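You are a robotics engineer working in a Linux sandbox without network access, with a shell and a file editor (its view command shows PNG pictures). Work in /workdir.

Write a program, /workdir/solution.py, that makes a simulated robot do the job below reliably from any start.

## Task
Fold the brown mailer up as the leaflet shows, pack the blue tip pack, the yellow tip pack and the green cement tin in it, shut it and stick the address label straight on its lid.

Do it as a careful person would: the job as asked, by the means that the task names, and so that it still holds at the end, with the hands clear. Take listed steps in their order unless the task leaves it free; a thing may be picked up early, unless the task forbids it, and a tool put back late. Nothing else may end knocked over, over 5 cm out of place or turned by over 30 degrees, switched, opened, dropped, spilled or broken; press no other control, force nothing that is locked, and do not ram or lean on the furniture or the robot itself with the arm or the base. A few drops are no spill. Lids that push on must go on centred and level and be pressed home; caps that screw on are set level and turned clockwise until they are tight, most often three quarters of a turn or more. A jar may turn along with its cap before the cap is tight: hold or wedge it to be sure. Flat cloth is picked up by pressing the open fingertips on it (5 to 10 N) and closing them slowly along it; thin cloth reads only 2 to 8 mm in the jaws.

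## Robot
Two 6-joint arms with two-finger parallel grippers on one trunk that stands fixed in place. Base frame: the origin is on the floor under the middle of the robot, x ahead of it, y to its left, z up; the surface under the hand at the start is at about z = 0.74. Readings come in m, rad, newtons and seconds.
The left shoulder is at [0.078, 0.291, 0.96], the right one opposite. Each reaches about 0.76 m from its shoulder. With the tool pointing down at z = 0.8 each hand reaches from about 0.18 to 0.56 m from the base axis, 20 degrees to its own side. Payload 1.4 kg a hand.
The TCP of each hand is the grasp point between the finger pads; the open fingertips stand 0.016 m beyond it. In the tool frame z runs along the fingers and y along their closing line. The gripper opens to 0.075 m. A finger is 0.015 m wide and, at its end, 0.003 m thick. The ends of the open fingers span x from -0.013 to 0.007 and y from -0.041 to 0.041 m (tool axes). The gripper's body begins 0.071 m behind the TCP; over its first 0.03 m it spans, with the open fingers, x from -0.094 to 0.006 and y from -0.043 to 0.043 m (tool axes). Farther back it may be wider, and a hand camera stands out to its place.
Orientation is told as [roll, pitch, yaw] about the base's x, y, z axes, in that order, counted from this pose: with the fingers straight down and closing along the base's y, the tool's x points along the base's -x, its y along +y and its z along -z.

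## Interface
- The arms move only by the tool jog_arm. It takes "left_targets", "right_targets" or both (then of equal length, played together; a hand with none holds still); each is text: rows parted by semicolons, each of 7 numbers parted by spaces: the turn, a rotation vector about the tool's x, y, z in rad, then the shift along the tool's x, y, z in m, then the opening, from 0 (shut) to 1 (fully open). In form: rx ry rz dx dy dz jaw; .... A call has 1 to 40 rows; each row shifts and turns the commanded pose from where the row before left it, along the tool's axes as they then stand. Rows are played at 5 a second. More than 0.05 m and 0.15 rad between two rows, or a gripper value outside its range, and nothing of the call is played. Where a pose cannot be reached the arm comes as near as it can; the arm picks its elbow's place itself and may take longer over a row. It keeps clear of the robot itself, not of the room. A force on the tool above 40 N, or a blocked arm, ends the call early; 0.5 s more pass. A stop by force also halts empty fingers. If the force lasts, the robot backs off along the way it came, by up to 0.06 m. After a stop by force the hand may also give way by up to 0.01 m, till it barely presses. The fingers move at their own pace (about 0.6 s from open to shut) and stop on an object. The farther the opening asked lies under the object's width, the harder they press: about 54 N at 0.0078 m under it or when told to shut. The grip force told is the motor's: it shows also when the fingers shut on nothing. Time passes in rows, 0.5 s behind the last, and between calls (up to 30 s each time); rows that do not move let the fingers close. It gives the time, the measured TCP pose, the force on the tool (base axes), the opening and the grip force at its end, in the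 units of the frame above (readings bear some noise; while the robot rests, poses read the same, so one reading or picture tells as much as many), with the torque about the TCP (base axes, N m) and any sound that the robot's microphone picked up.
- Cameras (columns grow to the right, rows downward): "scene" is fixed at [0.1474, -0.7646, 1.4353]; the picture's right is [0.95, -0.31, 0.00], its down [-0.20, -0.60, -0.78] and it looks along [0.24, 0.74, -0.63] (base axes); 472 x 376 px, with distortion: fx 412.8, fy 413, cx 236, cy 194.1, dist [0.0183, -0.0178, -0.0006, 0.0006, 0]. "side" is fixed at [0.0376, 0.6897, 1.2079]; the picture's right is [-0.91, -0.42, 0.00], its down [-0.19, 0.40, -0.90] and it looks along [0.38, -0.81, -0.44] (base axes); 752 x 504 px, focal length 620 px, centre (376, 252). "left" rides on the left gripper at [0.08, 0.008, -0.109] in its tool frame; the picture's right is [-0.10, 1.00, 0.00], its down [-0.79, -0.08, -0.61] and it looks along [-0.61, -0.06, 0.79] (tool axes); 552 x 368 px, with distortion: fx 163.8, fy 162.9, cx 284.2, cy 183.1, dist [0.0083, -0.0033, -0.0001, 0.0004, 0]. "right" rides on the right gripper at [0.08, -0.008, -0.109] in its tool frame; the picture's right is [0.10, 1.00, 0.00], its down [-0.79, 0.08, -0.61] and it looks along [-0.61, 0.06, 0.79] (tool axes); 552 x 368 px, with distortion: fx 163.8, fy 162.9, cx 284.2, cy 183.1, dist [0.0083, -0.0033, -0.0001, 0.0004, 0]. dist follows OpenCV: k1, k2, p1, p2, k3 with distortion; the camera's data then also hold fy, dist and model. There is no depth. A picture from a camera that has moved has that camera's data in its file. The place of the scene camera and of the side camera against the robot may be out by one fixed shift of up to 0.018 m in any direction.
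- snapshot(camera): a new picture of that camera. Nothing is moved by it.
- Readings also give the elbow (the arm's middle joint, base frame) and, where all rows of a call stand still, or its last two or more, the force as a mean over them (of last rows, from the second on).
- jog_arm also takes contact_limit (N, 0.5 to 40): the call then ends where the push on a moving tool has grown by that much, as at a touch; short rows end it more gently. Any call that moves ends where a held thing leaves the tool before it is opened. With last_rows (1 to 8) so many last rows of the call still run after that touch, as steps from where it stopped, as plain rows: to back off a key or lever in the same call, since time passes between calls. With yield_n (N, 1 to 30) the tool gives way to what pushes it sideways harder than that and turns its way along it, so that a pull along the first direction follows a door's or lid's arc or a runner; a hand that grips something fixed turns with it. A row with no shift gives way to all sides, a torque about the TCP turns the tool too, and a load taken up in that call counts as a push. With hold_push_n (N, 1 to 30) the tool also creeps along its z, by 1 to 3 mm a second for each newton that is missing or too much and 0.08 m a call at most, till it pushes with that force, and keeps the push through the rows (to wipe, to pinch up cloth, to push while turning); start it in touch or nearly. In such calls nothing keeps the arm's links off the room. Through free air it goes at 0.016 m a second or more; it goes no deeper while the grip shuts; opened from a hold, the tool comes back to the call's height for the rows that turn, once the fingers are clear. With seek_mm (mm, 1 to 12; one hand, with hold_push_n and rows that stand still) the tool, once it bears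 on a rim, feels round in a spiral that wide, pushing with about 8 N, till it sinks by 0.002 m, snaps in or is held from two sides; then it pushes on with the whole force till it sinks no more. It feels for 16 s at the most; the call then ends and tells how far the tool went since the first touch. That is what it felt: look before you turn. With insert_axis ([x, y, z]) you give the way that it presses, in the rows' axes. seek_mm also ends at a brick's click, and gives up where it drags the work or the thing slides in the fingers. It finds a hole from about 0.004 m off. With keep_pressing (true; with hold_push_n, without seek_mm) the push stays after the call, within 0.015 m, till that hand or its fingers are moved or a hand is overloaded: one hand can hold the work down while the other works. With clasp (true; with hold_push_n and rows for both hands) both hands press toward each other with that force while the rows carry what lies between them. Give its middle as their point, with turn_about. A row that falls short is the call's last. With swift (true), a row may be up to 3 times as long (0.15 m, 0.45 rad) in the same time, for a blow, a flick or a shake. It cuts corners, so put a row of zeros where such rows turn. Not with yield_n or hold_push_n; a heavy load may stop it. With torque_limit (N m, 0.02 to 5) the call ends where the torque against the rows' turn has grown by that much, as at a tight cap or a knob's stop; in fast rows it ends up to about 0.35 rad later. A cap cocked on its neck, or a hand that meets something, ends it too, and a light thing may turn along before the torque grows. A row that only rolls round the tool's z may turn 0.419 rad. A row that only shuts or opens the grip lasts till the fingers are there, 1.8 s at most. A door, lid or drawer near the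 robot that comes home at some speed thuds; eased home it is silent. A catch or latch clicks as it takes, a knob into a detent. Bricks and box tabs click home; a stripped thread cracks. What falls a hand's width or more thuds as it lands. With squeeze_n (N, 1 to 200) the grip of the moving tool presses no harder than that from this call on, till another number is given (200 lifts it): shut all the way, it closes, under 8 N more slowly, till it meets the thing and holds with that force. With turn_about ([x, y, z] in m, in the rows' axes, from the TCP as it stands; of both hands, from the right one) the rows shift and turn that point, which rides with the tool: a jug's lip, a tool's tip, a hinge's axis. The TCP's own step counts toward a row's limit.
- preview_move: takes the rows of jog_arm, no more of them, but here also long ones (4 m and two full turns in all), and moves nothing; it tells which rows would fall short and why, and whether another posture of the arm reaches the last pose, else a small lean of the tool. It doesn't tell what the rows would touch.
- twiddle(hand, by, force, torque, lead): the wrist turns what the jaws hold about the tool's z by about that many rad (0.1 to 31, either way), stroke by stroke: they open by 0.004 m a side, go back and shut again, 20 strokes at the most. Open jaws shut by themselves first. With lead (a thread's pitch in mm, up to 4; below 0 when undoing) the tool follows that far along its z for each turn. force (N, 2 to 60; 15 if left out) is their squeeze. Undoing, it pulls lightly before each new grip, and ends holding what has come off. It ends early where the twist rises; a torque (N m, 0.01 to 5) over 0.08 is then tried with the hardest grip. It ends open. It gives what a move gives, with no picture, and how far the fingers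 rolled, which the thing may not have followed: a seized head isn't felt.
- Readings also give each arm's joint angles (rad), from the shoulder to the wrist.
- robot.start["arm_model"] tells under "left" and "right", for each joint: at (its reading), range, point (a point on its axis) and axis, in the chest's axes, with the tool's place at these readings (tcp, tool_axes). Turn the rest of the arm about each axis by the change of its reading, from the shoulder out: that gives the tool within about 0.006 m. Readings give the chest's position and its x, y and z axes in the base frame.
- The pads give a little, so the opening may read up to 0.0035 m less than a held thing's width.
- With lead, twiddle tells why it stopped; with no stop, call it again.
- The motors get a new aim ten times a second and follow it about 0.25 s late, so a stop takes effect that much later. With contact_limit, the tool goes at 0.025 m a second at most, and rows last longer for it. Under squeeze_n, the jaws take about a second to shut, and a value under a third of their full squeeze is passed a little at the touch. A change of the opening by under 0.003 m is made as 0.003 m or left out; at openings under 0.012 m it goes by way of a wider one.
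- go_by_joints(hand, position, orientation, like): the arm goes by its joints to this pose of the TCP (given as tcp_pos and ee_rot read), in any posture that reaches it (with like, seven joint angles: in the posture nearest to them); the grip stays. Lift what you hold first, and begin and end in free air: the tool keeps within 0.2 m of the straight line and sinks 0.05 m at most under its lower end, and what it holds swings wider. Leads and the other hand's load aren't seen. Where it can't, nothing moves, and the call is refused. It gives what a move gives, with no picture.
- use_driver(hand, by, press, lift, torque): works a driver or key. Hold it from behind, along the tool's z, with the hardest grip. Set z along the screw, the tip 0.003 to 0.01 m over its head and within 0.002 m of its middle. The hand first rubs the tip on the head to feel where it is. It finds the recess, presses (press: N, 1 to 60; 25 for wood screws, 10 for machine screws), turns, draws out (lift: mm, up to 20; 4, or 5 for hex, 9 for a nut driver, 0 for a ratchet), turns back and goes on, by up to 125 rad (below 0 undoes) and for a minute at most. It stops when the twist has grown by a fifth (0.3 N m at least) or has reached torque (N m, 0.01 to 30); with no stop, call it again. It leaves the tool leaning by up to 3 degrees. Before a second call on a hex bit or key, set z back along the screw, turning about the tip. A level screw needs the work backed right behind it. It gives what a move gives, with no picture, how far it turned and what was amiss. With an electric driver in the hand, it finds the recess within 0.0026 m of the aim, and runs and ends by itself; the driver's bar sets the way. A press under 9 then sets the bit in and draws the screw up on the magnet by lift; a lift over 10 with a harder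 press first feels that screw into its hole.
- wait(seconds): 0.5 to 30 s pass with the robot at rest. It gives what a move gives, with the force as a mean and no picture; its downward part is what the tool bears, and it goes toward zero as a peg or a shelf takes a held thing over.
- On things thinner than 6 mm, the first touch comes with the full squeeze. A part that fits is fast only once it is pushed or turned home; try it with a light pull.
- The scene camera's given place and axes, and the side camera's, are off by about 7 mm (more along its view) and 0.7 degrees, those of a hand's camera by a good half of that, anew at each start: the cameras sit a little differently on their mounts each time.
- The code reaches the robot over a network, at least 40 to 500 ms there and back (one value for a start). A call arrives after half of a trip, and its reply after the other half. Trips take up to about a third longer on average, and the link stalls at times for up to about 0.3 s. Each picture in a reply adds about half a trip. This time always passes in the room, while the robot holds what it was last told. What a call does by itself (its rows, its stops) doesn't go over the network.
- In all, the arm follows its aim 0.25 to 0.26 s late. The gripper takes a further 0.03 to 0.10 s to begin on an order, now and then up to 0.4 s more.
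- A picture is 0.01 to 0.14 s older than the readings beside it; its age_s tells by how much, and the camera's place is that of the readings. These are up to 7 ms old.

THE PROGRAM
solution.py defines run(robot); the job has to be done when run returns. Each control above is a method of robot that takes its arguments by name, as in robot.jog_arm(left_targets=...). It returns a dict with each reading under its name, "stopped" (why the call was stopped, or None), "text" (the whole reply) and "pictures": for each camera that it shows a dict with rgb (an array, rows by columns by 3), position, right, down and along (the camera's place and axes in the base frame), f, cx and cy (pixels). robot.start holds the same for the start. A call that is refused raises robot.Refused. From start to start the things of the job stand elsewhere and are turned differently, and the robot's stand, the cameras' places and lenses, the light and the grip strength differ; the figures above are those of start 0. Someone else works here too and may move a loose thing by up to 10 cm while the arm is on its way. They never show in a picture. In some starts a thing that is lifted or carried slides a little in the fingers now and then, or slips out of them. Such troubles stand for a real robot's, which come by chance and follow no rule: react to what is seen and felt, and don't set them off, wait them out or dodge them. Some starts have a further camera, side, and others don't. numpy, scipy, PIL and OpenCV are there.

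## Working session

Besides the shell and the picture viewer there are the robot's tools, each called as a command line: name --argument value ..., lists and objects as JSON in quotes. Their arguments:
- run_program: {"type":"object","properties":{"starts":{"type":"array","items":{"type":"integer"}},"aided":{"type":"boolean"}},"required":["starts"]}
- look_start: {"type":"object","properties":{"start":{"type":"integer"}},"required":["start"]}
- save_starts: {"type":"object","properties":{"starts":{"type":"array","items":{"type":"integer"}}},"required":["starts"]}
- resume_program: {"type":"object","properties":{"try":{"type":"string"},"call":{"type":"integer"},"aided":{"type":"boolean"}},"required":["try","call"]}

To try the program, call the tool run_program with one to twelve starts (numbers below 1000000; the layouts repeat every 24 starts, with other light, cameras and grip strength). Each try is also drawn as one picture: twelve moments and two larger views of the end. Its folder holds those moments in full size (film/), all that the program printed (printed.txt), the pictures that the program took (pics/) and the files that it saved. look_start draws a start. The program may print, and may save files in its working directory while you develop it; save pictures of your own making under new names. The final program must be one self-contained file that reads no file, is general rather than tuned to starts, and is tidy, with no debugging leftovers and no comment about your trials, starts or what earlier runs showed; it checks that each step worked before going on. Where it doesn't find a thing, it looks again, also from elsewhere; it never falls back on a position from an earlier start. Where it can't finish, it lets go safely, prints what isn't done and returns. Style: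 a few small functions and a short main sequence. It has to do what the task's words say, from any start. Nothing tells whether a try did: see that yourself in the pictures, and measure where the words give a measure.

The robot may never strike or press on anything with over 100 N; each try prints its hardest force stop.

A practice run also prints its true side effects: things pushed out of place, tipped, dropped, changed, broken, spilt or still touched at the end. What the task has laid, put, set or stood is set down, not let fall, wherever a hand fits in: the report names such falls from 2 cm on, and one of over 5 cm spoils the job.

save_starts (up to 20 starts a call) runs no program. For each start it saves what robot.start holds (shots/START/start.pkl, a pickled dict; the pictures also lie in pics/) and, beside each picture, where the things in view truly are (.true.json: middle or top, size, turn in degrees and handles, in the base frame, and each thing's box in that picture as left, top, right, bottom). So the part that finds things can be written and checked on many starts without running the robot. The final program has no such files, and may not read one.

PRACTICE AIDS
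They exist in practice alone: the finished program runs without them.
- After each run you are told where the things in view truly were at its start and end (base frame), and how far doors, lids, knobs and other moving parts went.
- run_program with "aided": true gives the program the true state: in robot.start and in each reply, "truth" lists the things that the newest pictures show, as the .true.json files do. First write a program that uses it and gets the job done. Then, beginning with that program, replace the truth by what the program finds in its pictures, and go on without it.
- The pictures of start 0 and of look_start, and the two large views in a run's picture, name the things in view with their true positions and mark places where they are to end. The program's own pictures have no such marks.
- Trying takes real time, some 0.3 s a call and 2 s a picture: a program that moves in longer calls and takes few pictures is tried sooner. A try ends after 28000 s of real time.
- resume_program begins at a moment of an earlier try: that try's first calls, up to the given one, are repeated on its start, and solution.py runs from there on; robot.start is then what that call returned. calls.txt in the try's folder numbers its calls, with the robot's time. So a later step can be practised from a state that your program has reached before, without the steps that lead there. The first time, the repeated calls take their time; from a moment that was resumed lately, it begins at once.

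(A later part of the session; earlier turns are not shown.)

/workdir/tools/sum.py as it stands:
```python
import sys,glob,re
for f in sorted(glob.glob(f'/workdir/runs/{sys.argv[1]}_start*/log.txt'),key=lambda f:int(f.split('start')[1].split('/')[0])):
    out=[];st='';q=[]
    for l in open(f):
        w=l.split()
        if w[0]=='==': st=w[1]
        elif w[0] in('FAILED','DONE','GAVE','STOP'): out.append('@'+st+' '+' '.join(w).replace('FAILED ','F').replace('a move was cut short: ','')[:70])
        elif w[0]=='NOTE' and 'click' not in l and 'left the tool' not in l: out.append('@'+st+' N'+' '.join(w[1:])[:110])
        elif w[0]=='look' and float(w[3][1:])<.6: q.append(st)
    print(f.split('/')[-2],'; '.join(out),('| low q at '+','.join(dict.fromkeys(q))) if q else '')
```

run_program --starts '[24,25,26,27,28,31]' --aided true

```text
start 24: the program ran to its end; ended at 677 s after 437 calls; force stops 0; side effects: parcel right side is still touched; parcel right inner is still touched; parcel left roll is still touched; parcel left inner is still touched; parcel front is still touched; parcel left dust is still touched; picture: runs/099_start24/film.png
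truly, at the start (base frame, m): brown mailer middle [0.39, -0.083, 0.741], turned -34.0 degrees; blue tip pack middle [0.248, 0.186, 0.749], turned -69.0 degrees; brown mailer inside top [0.392, -0.08, 0.743], turned -34.0 degrees; yellow tip pack middle [0.379, 0.224, 0.749], turned 100.0 degrees; green cement tin middle [0.645, 0.208, 0.748], turned 44.0 degrees; address label middle [0.302, -0.386, 0.815], turned -101.0 degrees; brown mailer left lid wing middle [0.398, 0.133, 0.741], turned to 0.0 degrees (shut 90.0, open 0.0); brown mailer left back ear middle [0.342, 0.06, 0.741], turned to 0.0 degrees (shut 90.0, open 0.0); brown mailer left front ear middle [0.239, -0.092, 0.741], turned to -0.0 degrees (shut 90.0, open 0.0); brown mailer left outer wall middle [0.278, -0.008, 0.741], turned to -0.0 degrees (shut 90.0, open 0.0); brown mailer left wall top middle [0.245, 0.014, 0.741], turned to 0.0 degrees (shut 90.0, open 0.0); brown mailer front wall middle [0.338, -0.16, 0.741], turned to 0.0 degrees (shut 90.0, open 0.0); brown mailer lid middle [0.493, 0.07, 0.741], turned to -0.0 degrees (shut 90.0, open 0.0); brown mailer left inner wall middle [0.213, 0.036, 0.741], turned to 0.0 degrees (shut 90.0, open 0.0); brown mailer tuck flap middle [0.542, 0.143, 0.741], turned to -0.0 degrees (shut 90.0, open 0.0); brown mailer back wall middle [0.442, -0.006, 0.741], turned to -0.0 degrees (shut 90.0, open 0.0)
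truly, at the end (base frame, m): brown mailer middle [0.211, -0.287, 0.908], turned -54.0 degrees; blue tip pack middle [0.221, 0.181, 0.749], turned -64.0 degrees; brown mailer inside top [0.214, -0.287, 0.904], turned -54.0 degrees; yellow tip pack middle [0.259, 0.24, 0.749], turned 101.0 degrees; green cement tin middle [0.645, 0.208, 0.748], turned 44.0 degrees; address label middle [0.302, -0.386, 0.815], turned -101.0 degrees; brown mailer right front ear middle [0.272, -0.32, 1.001], turned to 89.3 degrees (shut 90.0, open 0.0); brown mailer right wall top middle [0.319, -0.311, 0.963], turned to 23.6 degrees (shut 90.0, open 0.0); brown mailer right outer wall middle [0.291, -0.337, 0.955], turned to 89.6 degrees (shut 90.0, open 0.0); brown mailer right inner wall middle [0.288, -0.309, 0.948], turned to 117.8 degrees (shut 90.0, open 0.0); brown mailer left lid wing middle [0.281, -0.147, 0.795], turned to -6.4 degrees (shut 90.0, open 0.0); brown mailer right back ear middle [0.309, -0.34, 0.918], turned to 89.4 degrees (shut 90.0, open 0.0); brown mailer front wall middle [0.204, -0.253, 0.98], turned to 61.1 degrees (shut 90.0, open 0.0); brown mailer tuck flap middle [0.415, -0.185, 0.83], turned to -1.0 degrees (shut 90.0, open 0.0); brown mailer lid middle [0.341, -0.229, 0.845], turned to -6.8 degrees (shut 90.0, open 0.0); brown mailer back wall middle [0.265, -0.278, 0.855], turned to 73.9 degrees (shut 90.0, open 0.0)
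truly, parts that move: brown mailer left lid wing turns from 90 (shut) to 0 (open) degrees: 0 at the start, -6.5 to 0.1 on the way, -6.4 at the end; brown mailer left back ear turns from 90 (shut) to 0 (open) degrees: 0 at the start, 0 to 172 on the way, 70.9 at the end; brown mailer left front ear turns from 90 (shut) to 0 (open) degrees: -0 at the start, -6.9 to 156.5 on the way, 63.4 at the end; brown mailer left outer wall turns from 90 (shut) to 0 (open) degrees: -0 at the start, -0 to 84.4 on the way, 15.6 at the end; brown mailer left wall top turns from 90 (shut) to 0 (open) degrees: 0 at the start, -1.8 to 14.3 on the way, 1 at the end; brown mailer front wall turns from 90 (shut) to 0 (open) degrees: 0 at the start, 0 to 138.8 on the way, 61.1 at the end; brown mailer lid turns from 90 (shut) to 0 (open) degrees: -0 at the start, -6.8 to 0.1 on the way, -6.8 at the end; brown mailer left inner wall turns from 90 (shut) to 0 (open) degrees: 0 at the start, 0 to 71 on the way, 24.8 at the end
Trying again, as the right hand missed its grip.
FAILED at stage 11 the mailer has moved

start 25: the program ran to its end; ended at 232 s after 144 calls; force stops 0; side effects: parcel is still touched; picture: runs/099_start25/film.png
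truly, at the start (base frame, m): brown mailer middle [0.319, -0.118, 0.741], turned -102.0 degrees; blue tip pack middle [0.465, 0.061, 0.749], turned -6.0 degrees; brown mailer inside top [0.323, -0.119, 0.743], turned -102.0 degrees; yellow tip pack middle [0.243, 0.206, 0.749], turned -55.0 degrees; green cement tin middle [0.582, 0.113, 0.748], turned 31.0 degrees; address label middle [0.361, -0.481, 0.815], turned -68.0 degrees; brown mailer right back ear middle [0.384, -0.255, 0.741], turned to 0.0 degrees (shut 90.0, open 0.0); brown mailer right outer wall middle [0.291, -0.25, 0.741], turned to -0.0 degrees (shut 90.0, open 0.0); brown mailer back wall middle [0.41, -0.137, 0.741], turned to -0.0 degrees (shut 90.0, open 0.0); brown mailer right wall top middle [0.283, -0.289, 0.741], turned to 0.0 degrees (shut 90.0, open 0.0); brown mailer right front ear middle [0.205, -0.217, 0.741], turned to -0.0 degrees (shut 90.0, open 0.0); brown mailer right inner wall middle [0.275, -0.328, 0.741], turned to 0.0 degrees (shut 90.0, open 0.0); brown mailer right lid wing middle [0.476, -0.268, 0.741], turned to 0.0 degrees (shut 90.0, open 0.0); brown mailer front wall middle [0.228, -0.099, 0.741], turned to -0.0 degrees (shut 90.0, open 0.0); brown mailer lid middle [0.5, -0.156, 0.741], turned to -0.0 degrees (shut 90.0, open 0.0); brown mailer left back ear middle [0.433, -0.019, 0.741], turned to 0.0 degrees (shut 90.0, open 0.0)
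truly, at the end (base frame, m): brown mailer middle [0.395, -0.081, 0.741], turned -91.0 degrees; blue tip pack middle [0.51, 0.194, 0.749], turned -6.0 degrees; brown mailer inside top [0.399, -0.081, 0.743], turned -91.0 degrees; yellow tip pack middle [0.243, 0.206, 0.749], turned -55.0 degrees; green cement tin middle [0.582, 0.113, 0.748], turned 31.0 degrees; address label middle [0.361, -0.481, 0.815], turned -68.0 degrees; brown mailer right front ear middle [0.303, -0.199, 0.752], turned to 16.9 degrees (shut 90.0, open 0.0); brown mailer left outer wall middle [0.396, 0.054, 0.742], turned to 0.0 degrees (shut 90.0, open 0.0); brown mailer front wall middle [0.302, -0.08, 0.744], turned to 4.5 degrees (shut 90.0, open 0.0); brown mailer right outer wall middle [0.393, -0.216, 0.742], turned to 0.0 degrees (shut 90.0, open 0.0); brown mailer left front ear middle [0.304, 0.04, 0.744], turned to 0.0 degrees (shut 90.0, open 0.0); brown mailer right wall top middle [0.393, -0.256, 0.742], turned to 0.1 degrees (shut 90.0, open 0.0); brown mailer back wall middle [0.488, -0.082, 0.741], turned to -0.0 degrees (shut 90.0, open 0.0); brown mailer left wall top middle [0.396, 0.094, 0.742], turned to 0.1 degrees (shut 90.0, open 0.0); brown mailer left back ear middle [0.488, 0.039, 0.742], turned to 0.0 degrees (shut 90.0, open 0.0); brown mailer right inner wall middle [0.393, -0.295, 0.742], turned to 0.0 degrees (shut 90.0, open 0.0)
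truly, parts that move: brown mailer right back ear turns from 90 (shut) to 0 (open) degrees: 0 at the start, 0 to 0 on the way, 0 at the end; brown mailer right outer wall turns from 90 (shut) to 0 (open) degrees: -0 at the start, -0 to -0 on the way, 0 at the end; brown mailer back wall turns from 90 (shut) to 0 (open) degrees: -0 at the start, -0 to -0 on the way, -0 at the end; brown mailer right wall top turns from 90 (shut) to 0 (open) degrees: 0 at the start, 0 to 0.1 on the way, 0.1 at the end; brown mailer right front ear turns from 90 (shut) to 0 (open) degrees: -0 at the start, -0 to 42.4 on the way, 16.9 at the end; brown mailer right inner wall turns from 90 (shut) to 0 (open) degrees: 0 at the start, 0 to 0.1 on the way, 0 at the end; brown mailer right lid wing turns from 90 (shut) to 0 (open) degrees: 0 at the start, 0 to 0 on the way, 0 at the end; brown mailer front wall turns from 90 (shut) to 0 (open) degrees: -0 at the start, -0 to 14.4 on the way, 4.5 at the end
Trying again, as the right hand missed its grip.
FAILED at stage 4 the right hand missed its grip

start 26: the program ran to its end; ended at 689 s after 375 calls; force stops 0; side effects: parcel right side is still touched; parcel right inner is still touched; parcel left side is still touched; parcel left front ear is still touched; parcel left back ear is still touched; picture: runs/099_start26/film.png
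truly, at the start (base frame, m): brown mailer middle [0.364, -0.092, 0.741], turned -98.0 degrees; blue tip pack middle [0.382, 0.241, 0.749], turned 2.0 degrees; brown mailer inside top [0.368, -0.093, 0.743], turned -98.0 degrees; yellow tip pack middle [0.493, 0.205, 0.749], turned 78.0 degrees; green cement tin middle [0.645, 0.051, 0.748], turned 116.0 degrees; address label middle [0.513, -0.36, 0.815], turned -84.0 degrees; brown mailer right front ear middle [0.256, -0.198, 0.741], turned to -0.0 degrees (shut 90.0, open 0.0); brown mailer right outer wall middle [0.344, -0.226, 0.741], turned to -0.0 degrees (shut 90.0, open 0.0); brown mailer front wall middle [0.272, -0.079, 0.741], turned to -0.0 degrees (shut 90.0, open 0.0); brown mailer right wall top middle [0.338, -0.265, 0.741], turned to 0.0 degrees (shut 90.0, open 0.0); brown mailer right inner wall middle [0.332, -0.304, 0.741], turned to 0.0 degrees (shut 90.0, open 0.0); brown mailer right back ear middle [0.437, -0.225, 0.741], turned to 0.0 degrees (shut 90.0, open 0.0); brown mailer back wall middle [0.456, -0.106, 0.741], turned to -0.0 degrees (shut 90.0, open 0.0); brown mailer left front ear middle [0.291, 0.04, 0.741], turned to -0.0 degrees (shut 90.0, open 0.0); brown mailer left outer wall middle [0.384, 0.041, 0.741], turned to -0.0 degrees (shut 90.0, open 0.0); brown mailer right lid wing middle [0.529, -0.232, 0.741], turned to 0.0 degrees (shut 90.0, open 0.0)
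truly, at the end (base frame, m): brown mailer middle [0.307, -0.243, 0.903], turned -89.0 degrees; blue tip pack middle [0.382, 0.241, 0.749], turned 2.0 degrees; brown mailer inside top [0.311, -0.242, 0.904], turned -89.0 degrees; yellow tip pack middle [0.493, 0.205, 0.749], turned 78.0 degrees; green cement tin middle [0.645, 0.051, 0.748], turned 116.0 degrees; address label middle [0.514, -0.36, 0.815], turned -84.0 degrees; brown mailer right outer wall middle [0.31, -0.313, 0.981], turned to 89.8 degrees (shut 90.0, open 0.0); brown mailer right inner wall middle [0.31, -0.297, 0.98], turned to 115.0 degrees (shut 90.0, open 0.0); brown mailer left wall top middle [0.304, -0.084, 0.829], turned to 1.7 degrees (shut 90.0, open 0.0); brown mailer right front ear middle [0.273, -0.309, 0.983], turned to 89.5 degrees (shut 90.0, open 0.0); brown mailer left outer wall middle [0.305, -0.121, 0.844], turned to 4.8 degrees (shut 90.0, open 0.0); brown mailer right back ear middle [0.348, -0.31, 0.979], turned to 89.5 degrees (shut 90.0, open 0.0); brown mailer right wall top middle [0.312, -0.293, 1.014], turned to 49.0 degrees (shut 90.0, open 0.0); brown mailer left inner wall middle [0.305, -0.045, 0.829], turned to 21.5 degrees (shut 90.0, open 0.0); brown mailer left back ear middle [0.357, -0.123, 0.88], turned to 31.2 degrees (shut 90.0, open 0.0); brown mailer left front ear middle [0.258, -0.121, 0.886], turned to 31.5 degrees (shut 90.0, open 0.0)
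truly, parts that move: brown mailer right front ear turns from 90 (shut) to 0 (open) degrees: -0 at the start, -11.2 to 157 on the way, 89.5 at the end; brown mailer right outer wall turns from 90 (shut) to 0 (open) degrees: -0 at the start, -0 to 90.7 on the way, 89.8 at the end; brown mailer front wall turns from 90 (shut) to 0 (open) degrees: -0 at the start, -0 to 140.4 on the way, 80.3 at the end; brown mailer right wall top turns from 90 (shut) to 0 (open) degrees: 0 at the start, -3.4 to 63.9 on the way, 49 at the end; brown mailer right inner wall turns from 90 (shut) to 0 (open) degrees: 0 at the start, 0 to 132.5 on the way, 115 at the end; brown mailer right back ear turns from 90 (shut) to 0 (open) degrees: 0 at the start, 0 to 172 on the way, 89.5 at the end; brown mailer back wall turns from 90 (shut) to 0 (open) degrees: -0 at the start, -0.1 to 82.3 on the way, 79.9 at the end; brown mailer left front ear turns from 90 (shut) to 0 (open) degrees: -0 at the start, -10.1 to 157.9 on the way, 31.5 at the end
Trying again, as the right back ear has not stayed up.
Trying again, as a move was cut short: out of reach.
FAILED at stage 11 a move was cut short: out of reach

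start 27: the program ran to its end; ended at 573 s after 325 calls; force stops 0; side effects: parcel left front ear is still touched; parcel right back ear is still touched; parcel left back ear is still touched; parcel right dust is still touched; picture: runs/099_start27/film.png
truly, at the start (base frame, m): brown mailer middle [0.407, -0.13, 0.741], turned -81.0 degrees; blue tip pack middle [0.632, 0.129, 0.749], turned 15.0 degrees; brown mailer inside top [0.411, -0.129, 0.743], turned -81.0 degrees; yellow tip pack middle [0.52, 0.126, 0.749], turned -113.0 degrees; green cement tin middle [0.325, 0.174, 0.748], turned 109.0 degrees; address label middle [0.447, -0.474, 0.815], turned -85.0 degrees; brown mailer front wall middle [0.315, -0.145, 0.741], turned to -0.0 degrees (shut 90.0, open 0.0); brown mailer right front ear middle [0.336, -0.263, 0.741], turned to -0.0 degrees (shut 90.0, open 0.0); brown mailer left front ear middle [0.297, -0.026, 0.741], turned to -0.0 degrees (shut 90.0, open 0.0); brown mailer right outer wall middle [0.428, -0.263, 0.741], turned to -0.0 degrees (shut 90.0, open 0.0); brown mailer right wall top middle [0.435, -0.302, 0.741], turned to 0.0 degrees (shut 90.0, open 0.0); brown mailer left outer wall middle [0.385, 0.004, 0.741], turned to -0.0 degrees (shut 90.0, open 0.0); brown mailer back wall middle [0.499, -0.115, 0.741], turned to -0.0 degrees (shut 90.0, open 0.0); brown mailer right inner wall middle [0.441, -0.341, 0.741], turned to 0.0 degrees (shut 90.0, open 0.0); brown mailer right back ear middle [0.516, -0.234, 0.741], turned to 0.0 degrees (shut 90.0, open 0.0); brown mailer left wall top middle [0.378, 0.043, 0.741], turned to 0.0 degrees (shut 90.0, open 0.0)
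truly, at the end (base frame, m): brown mailer middle [0.412, -0.123, 0.767], turned -97.0 degrees; blue tip pack middle [0.632, 0.129, 0.749], turned 15.0 degrees; brown mailer inside top [0.415, -0.123, 0.77], turned -97.0 degrees; yellow tip pack middle [0.52, 0.126, 0.749], turned -113.0 degrees; green cement tin middle [0.325, 0.174, 0.748], turned 109.0 degrees; address label middle [0.447, -0.474, 0.815], turned -85.0 degrees; brown mailer left back ear middle [0.483, -0.036, 0.835], turned to 89.7 degrees (shut 90.0, open 0.0); brown mailer right back ear middle [0.461, -0.219, 0.835], turned to 101.7 degrees (shut 90.0, open 0.0); brown mailer right lid wing middle [0.545, -0.254, 0.876], turned to -0.6 degrees (shut 90.0, open 0.0); brown mailer left outer wall middle [0.417, 0.004, 0.787], turned to 38.0 degrees (shut 90.0, open 0.0); brown mailer back wall middle [0.489, -0.132, 0.818], turned to 14.1 degrees (shut 90.0, open 0.0); brown mailer left wall top middle [0.409, 0.037, 0.809], turned to 2.4 degrees (shut 90.0, open 0.0); brown mailer left lid wing middle [0.572, -0.027, 0.876], turned to 0.2 degrees (shut 90.0, open 0.0); brown mailer lid middle [0.559, -0.14, 0.876], turned to -2.5 degrees (shut 90.0, open 0.0); brown mailer right outer wall middle [0.387, -0.248, 0.788], turned to 38.9 degrees (shut 90.0, open 0.0); brown mailer left inner wall middle [0.395, 0.056, 0.84], turned to 25.6 degrees (shut 90.0, open 0.0)
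truly, parts that move: brown mailer front wall turns from 90 (shut) to 0 (open) degrees: -0 at the start, -0 to 138.9 on the way, 59.1 at the end; brown mailer right front ear turns from 90 (shut) to 0 (open) degrees: -0 at the start, -8.3 to 157.1 on the way, 82.2 at the end; brown mailer left front ear turns from 90 (shut) to 0 (open) degrees: -0 at the start, -7.1 to 157.1 on the way, 82.9 at the end; brown mailer right outer wall turns from 90 (shut) to 0 (open) degrees: -0 at the start, -0 to 87.7 on the way, 38.9 at the end; brown mailer right wall top turns from 90 (shut) to 0 (open) degrees: 0 at the start, -0.9 to 15.9 on the way, 2.2 at the end; brown mailer left outer wall turns from 90 (shut) to 0 (open) degrees: -0 at the start, -0 to 86 on the way, 38 at the end; brown mailer back wall turns from 90 (shut) to 0 (open) degrees: -0 at the start, -0 to 26 on the way, 14.1 at the end; brown mailer right inner wall turns from 90 (shut) to 0 (open) degrees: 0 at the start, 0 to 64.7 on the way, 19 at the end
Trying again, as the mailer has moved.
FAILED at stage 11 the mailer has moved

start 28: the program ran to its end; ended at 699 s after 416 calls; force stops 0; side effects: none; picture: runs/099_start28/film.png
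truly, at the start (base frame, m): brown mailer middle [0.399, 0.005, 0.741], turned -79.0 degrees; blue tip pack middle [0.419, 0.318, 0.749], turned -8.0 degrees; brown mailer inside top [0.403, 0.006, 0.743], turned -79.0 degrees; yellow tip pack middle [0.643, 0.246, 0.749], turned -16.0 degrees; green cement tin middle [0.537, 0.261, 0.748], turned 4.0 degrees; address label middle [0.34, -0.369, 0.815], turned -90.0 degrees; brown mailer left inner wall middle [0.357, 0.215, 0.741], turned to 0.0 degrees (shut 90.0, open 0.0); brown mailer left wall top middle [0.365, 0.176, 0.741], turned to 0.0 degrees (shut 90.0, open 0.0); brown mailer left outer wall middle [0.373, 0.137, 0.741], turned to -0.0 degrees (shut 90.0, open 0.0); brown mailer left back ear middle [0.465, 0.141, 0.741], turned to 0.0 degrees (shut 90.0, open 0.0); brown mailer left front ear middle [0.286, 0.105, 0.741], turned to -0.0 degrees (shut 90.0, open 0.0); brown mailer front wall middle [0.308, -0.013, 0.741], turned to -0.0 degrees (shut 90.0, open 0.0); brown mailer right front ear middle [0.333, -0.131, 0.741], turned to -0.0 degrees (shut 90.0, open 0.0); brown mailer left lid wing middle [0.557, 0.153, 0.741], turned to 0.0 degrees (shut 90.0, open 0.0); brown mailer right outer wall middle [0.426, -0.127, 0.741], turned to -0.0 degrees (shut 90.0, open 0.0); brown mailer back wall middle [0.491, 0.023, 0.741], turned to -0.0 degrees (shut 90.0, open 0.0)
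truly, at the end (base frame, m): brown mailer middle [0.403, 0.006, 0.741], turned -88.0 degrees; blue tip pack middle [0.406, -0.027, 0.752], turned 0.0 degrees; brown mailer inside top [0.407, 0.006, 0.743], turned -88.0 degrees; yellow tip pack middle [0.643, 0.246, 0.749], turned -16.0 degrees; green cement tin middle [0.398, 0.042, 0.752], turned 3.0 degrees; address label middle [0.34, -0.369, 0.815], turned -90.0 degrees; brown mailer left lid wing middle [0.458, 0.122, 0.869], turned to 0.1 degrees (shut 90.0, open 0.0); brown mailer tuck flap middle [0.463, 0.008, 0.957], turned to -0.0 degrees (shut 90.0, open 0.0); brown mailer left wall top middle [0.4, 0.101, 0.815], turned to 89.8 degrees (shut 90.0, open 0.0); brown mailer lid middle [0.461, 0.008, 0.869], turned to -0.0 degrees (shut 90.0, open 0.0); brown mailer left outer wall middle [0.4, 0.105, 0.778], turned to 89.6 degrees (shut 90.0, open 0.0); label feeder middle [0.366, -0.369, 0.777], turned -90.0 degrees; brown mailer left inner wall middle [0.4, 0.097, 0.779], turned to 89.6 degrees (shut 90.0, open 0.0); brown mailer right lid wing middle [0.464, -0.106, 0.869], turned to 0.4 degrees (shut 90.0, open 0.0); brown mailer back wall middle [0.46, 0.008, 0.778], turned to 89.1 degrees (shut 90.0, open 0.0); brown mailer right wall top middle [0.405, -0.089, 0.815], turned to 90.3 degrees (shut 90.0, open 0.0)
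truly, parts that move: brown mailer left inner wall turns from 90 (shut) to 0 (open) degrees: 0 at the start, 0 to 137.5 on the way, 89.6 at the end; brown mailer left wall top turns from 90 (shut) to 0 (open) degrees: 0 at the start, -1.6 to 90.9 on the way, 89.8 at the end; brown mailer left outer wall turns from 90 (shut) to 0 (open) degrees: -0 at the start, -0 to 90.5 on the way, 89.6 at the end; brown mailer left back ear turns from 90 (shut) to 0 (open) degrees: 0 at the start, 0 to 172 on the way, 89.5 at the end; brown mailer left front ear turns from 90 (shut) to 0 (open) degrees: -0 at the start, -5.3 to 156.7 on the way, 89.5 at the end; brown mailer front wall turns from 90 (shut) to 0 (open) degrees: -0 at the start, -0 to 137.9 on the way, 89 at the end; brown mailer right front ear turns from 90 (shut) to 0 (open) degrees: -0 at the start, -6 to 156.8 on the way, 89.5 at the end; brown mailer left lid wing turns from 90 (shut) to 0 (open) degrees: 0 at the start, 0 to 0.1 on the way, 0.1 at the end
Trying again, as the green cement tin is not in the mailer.
FAILED at stage 14 the green cement tin is not to be seen

start 31: the program ran to its end; ended at 545 s after 344 calls; force stops 2, the hardest at 40 N; side effects: parcel right side is still touched; parcel right inner is still touched; picture: runs/099_start31/film.png
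truly, at the start (base frame, m): brown mailer middle [0.448, -0.046, 0.741], turned -83.0 degrees; blue tip pack middle [0.739, 0.276, 0.749], turned 151.0 degrees; brown mailer inside top [0.452, -0.046, 0.743], turned -83.0 degrees; yellow tip pack middle [0.545, 0.288, 0.749], turned -36.0 degrees; green cement tin middle [0.619, 0.181, 0.748], turned 79.0 degrees; address label middle [0.617, -0.38, 0.815], turned -65.0 degrees; brown mailer right front ear middle [0.373, -0.177, 0.741], turned to -0.0 degrees (shut 90.0, open 0.0); brown mailer front wall middle [0.356, -0.058, 0.741], turned to -0.0 degrees (shut 90.0, open 0.0); brown mailer right outer wall middle [0.466, -0.18, 0.741], turned to -0.0 degrees (shut 90.0, open 0.0); brown mailer right wall top middle [0.471, -0.22, 0.741], turned to 0.0 degrees (shut 90.0, open 0.0); brown mailer left front ear middle [0.342, 0.061, 0.741], turned to -0.0 degrees (shut 90.0, open 0.0); brown mailer right inner wall middle [0.476, -0.259, 0.741], turned to 0.0 degrees (shut 90.0, open 0.0); brown mailer right back ear middle [0.555, -0.154, 0.741], turned to 0.0 degrees (shut 90.0, open 0.0); brown mailer left outer wall middle [0.431, 0.087, 0.741], turned to -0.0 degrees (shut 90.0, open 0.0); brown mailer back wall middle [0.54, -0.034, 0.741], turned to -0.0 degrees (shut 90.0, open 0.0); brown mailer left wall top middle [0.425, 0.127, 0.741], turned to 0.0 degrees (shut 90.0, open 0.0)
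truly, at the end (base frame, m): brown mailer middle [0.462, -0.001, 0.741], turned -86.0 degrees; blue tip pack middle [0.739, 0.276, 0.749], turned 151.0 degrees; brown mailer inside top [0.466, 0.0, 0.743], turned -86.0 degrees; yellow tip pack middle [0.545, 0.288, 0.749], turned -36.0 degrees; green cement tin middle [0.619, 0.181, 0.748], turned 79.0 degrees; address label middle [0.617, -0.38, 0.815], turned -65.0 degrees; brown mailer right wall top middle [0.47, -0.103, 0.818], turned to 7.1 degrees (shut 90.0, open 0.0); brown mailer right inner wall middle [0.468, -0.071, 0.806], turned to 111.6 degrees (shut 90.0, open 0.0); brown mailer right outer wall middle [0.47, -0.101, 0.778], turned to 86.2 degrees (shut 90.0, open 0.0); brown mailer right front ear middle [0.428, -0.1, 0.782], turned to 88.2 degrees (shut 90.0, open 0.0); brown mailer left back ear middle [0.491, 0.097, 0.78], turned to 88.2 degrees (shut 90.0, open 0.0); brown mailer right back ear middle [0.506, -0.09, 0.78], turned to 96.0 degrees (shut 90.0, open 0.0); brown mailer left front ear middle [0.412, 0.096, 0.782], turned to 77.8 degrees (shut 90.0, open 0.0); brown mailer left outer wall middle [0.452, 0.129, 0.76], turned to 29.9 degrees (shut 90.0, open 0.0); brown mailer left lid wing middle [0.529, 0.119, 0.867], turned to 0.2 degrees (shut 90.0, open 0.0); brown mailer left wall top middle [0.449, 0.163, 0.78], turned to -0.2 degrees (shut 90.0, open 0.0)
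truly, parts that move: brown mailer right front ear turns from 90 (shut) to 0 (open) degrees: -0 at the start, -6.7 to 157 on the way, 88.2 at the end; brown mailer front wall turns from 90 (shut) to 0 (open) degrees: -0 at the start, -0 to 138.4 on the way, 53.4 at the end; brown mailer right outer wall turns from 90 (shut) to 0 (open) degrees: -0 at the start, -0 to 90.7 on the way, 86.2 at the end; brown mailer right wall top turns from 90 (shut) to 0 (open) degrees: 0 at the start, -2.2 to 14.5 on the way, 7.1 at the end; brown mailer left front ear turns from 90 (shut) to 0 (open) degrees: -0 at the start, -5.9 to 156.6 on the way, 77.8 at the end; brown mailer right inner wall turns from 90 (shut) to 0 (open) degrees: 0 at the start, 0 to 117.9 on the way, 111.6 at the end; brown mailer right back ear turns from 90 (shut) to 0 (open) degrees: 0 at the start, 0 to 172 on the way, 96 at the end; brown mailer left outer wall turns from 90 (shut) to 0 (open) degrees: -0 at the start, -0 to 90.7 on the way, 29.9 at the end
Trying again, as a move was cut short: stopped in row 3 (left hand): the force on the tool passed its limit at 40 N (the readings are from after the stop); the commanded pose is now the measured one.
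FAILED at stage 11 a move was cut short: stopped in row 2 (left hand): the force on the tool passed its limit at 40 N (the readings are from after the stop); the commanded pose is now the measured one
```

```bash
cd /workdir; ls runs | tail -n 6; for r in 099 100 101 102 103 104; do python3 tools/sum.py $r; done
```

```text
099_start24
099_start25
099_start26
099_start27
099_start28
099_start31
099_start24 @11 F412 the right hand missed its grip; @11 F437 the mailer has moved; @11 GAVE UP | low q at 11
099_start25 @4 F109 the right hand missed its grip; @4 F144 the right hand missed its grip; @4 GAVE UP 
099_start26 @8 F205 the right back ear has not stayed up; @11 N352 right hand out of reach, approached as far as the arm can: row 9 (row 9: the arm would meet the robot's bo; @11 F352 out of reach; @11 N354 right hand out of reach, approached as far as the arm can: row 4 (row 4: the arm would meet the robot's bo; @11 N375 left hand out of reach, approached as far as the arm can: row 7 (row 7: the arm would meet the robot's bod; @11 F375 out of reach; @11 GAVE UP | low q at 11
099_start27 @11 F296 the mailer has moved; @11 F325 the mailer has moved; @11 GAVE UP | low q at 11
099_start28 @14 F391 the green cement tin is not in the mailer; @14 F416 the green cement tin is not to be seen; @14 GAVE UP 
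099_start31 @11 N291 stopped in row 3 (left hand): the force on the tool passed its limit at 40 N (the readings are from after ; @11 F291 stopped in row 3 (left hand): the force on the tool passed its li; @11 N344 stopped in row 2 (left hand): the force on the tool passed its limit at 40 N (the readings are from after ; @11 F344 stopped in row 2 (left hand): the force on the tool passed its li; @11 GAVE UP | low q at 11
```

```bash
cd /workdir && ls && wc -l src/*.py tools/*.py
```

```text
__pycache__
ck
dry.sh
exp
mk.sh
pics
runs
shots
solution.py
src
src_old
st.sh
start0
tools
v
    51 src/a_math.py
   138 src/b_arm.py
   102 src/c_box.py
   243 src/d_see.py
   283 src/e_move.py
   186 src/e_watch.py
   207 src/f_hand.py
   179 src/g_place.py
   291 src/h_fold.py
    98 src/i_pack.py
   118 src/j_shut.py
   121 src/k_label.py
    40 src/z_main.py
    18 tools/avg.py
    38 tools/ba.py
    14 tools/body.py
    13 tools/cal11.py
     6 tools/cam.py
    25 tools/col.py
    12 tools/crops.py
   109 tools/dev.py
    55 tools/dry.py
     4 tools/ed.py
    37 tools/errm.py
    19 tools/errm2.py
     7 tools/errm3.py
    29 tools/errm4.py
    23 tools/errm5.py
    84 tools/fit1.py
    15 tools/g1.py
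    38 tools/g2.py
    34 tools/kin.py
    22 tools/lay2.py
    26 tools/layouts.py
    66 tools/lib0.py
    74 tools/lib1.py
   107 tools/lib2.py
   115 tools/lib3.py
    84 tools/lib4.py
    18 tools/load.py
    33 tools/map.py
    13 tools/mont.py
    20 tools/pr.py
    31 tools/pr2.py
    14 tools/pr3.py
    22 tools/pr4.py
     8 tools/rect.py
    10 tools/sum.py
    12 tools/t1.py
     7 tools/t2.py
    43 tools/t3.py
     9 tools/t4.py
    13 tools/t5.py
    12 tools/trk.py
  3396 total
```

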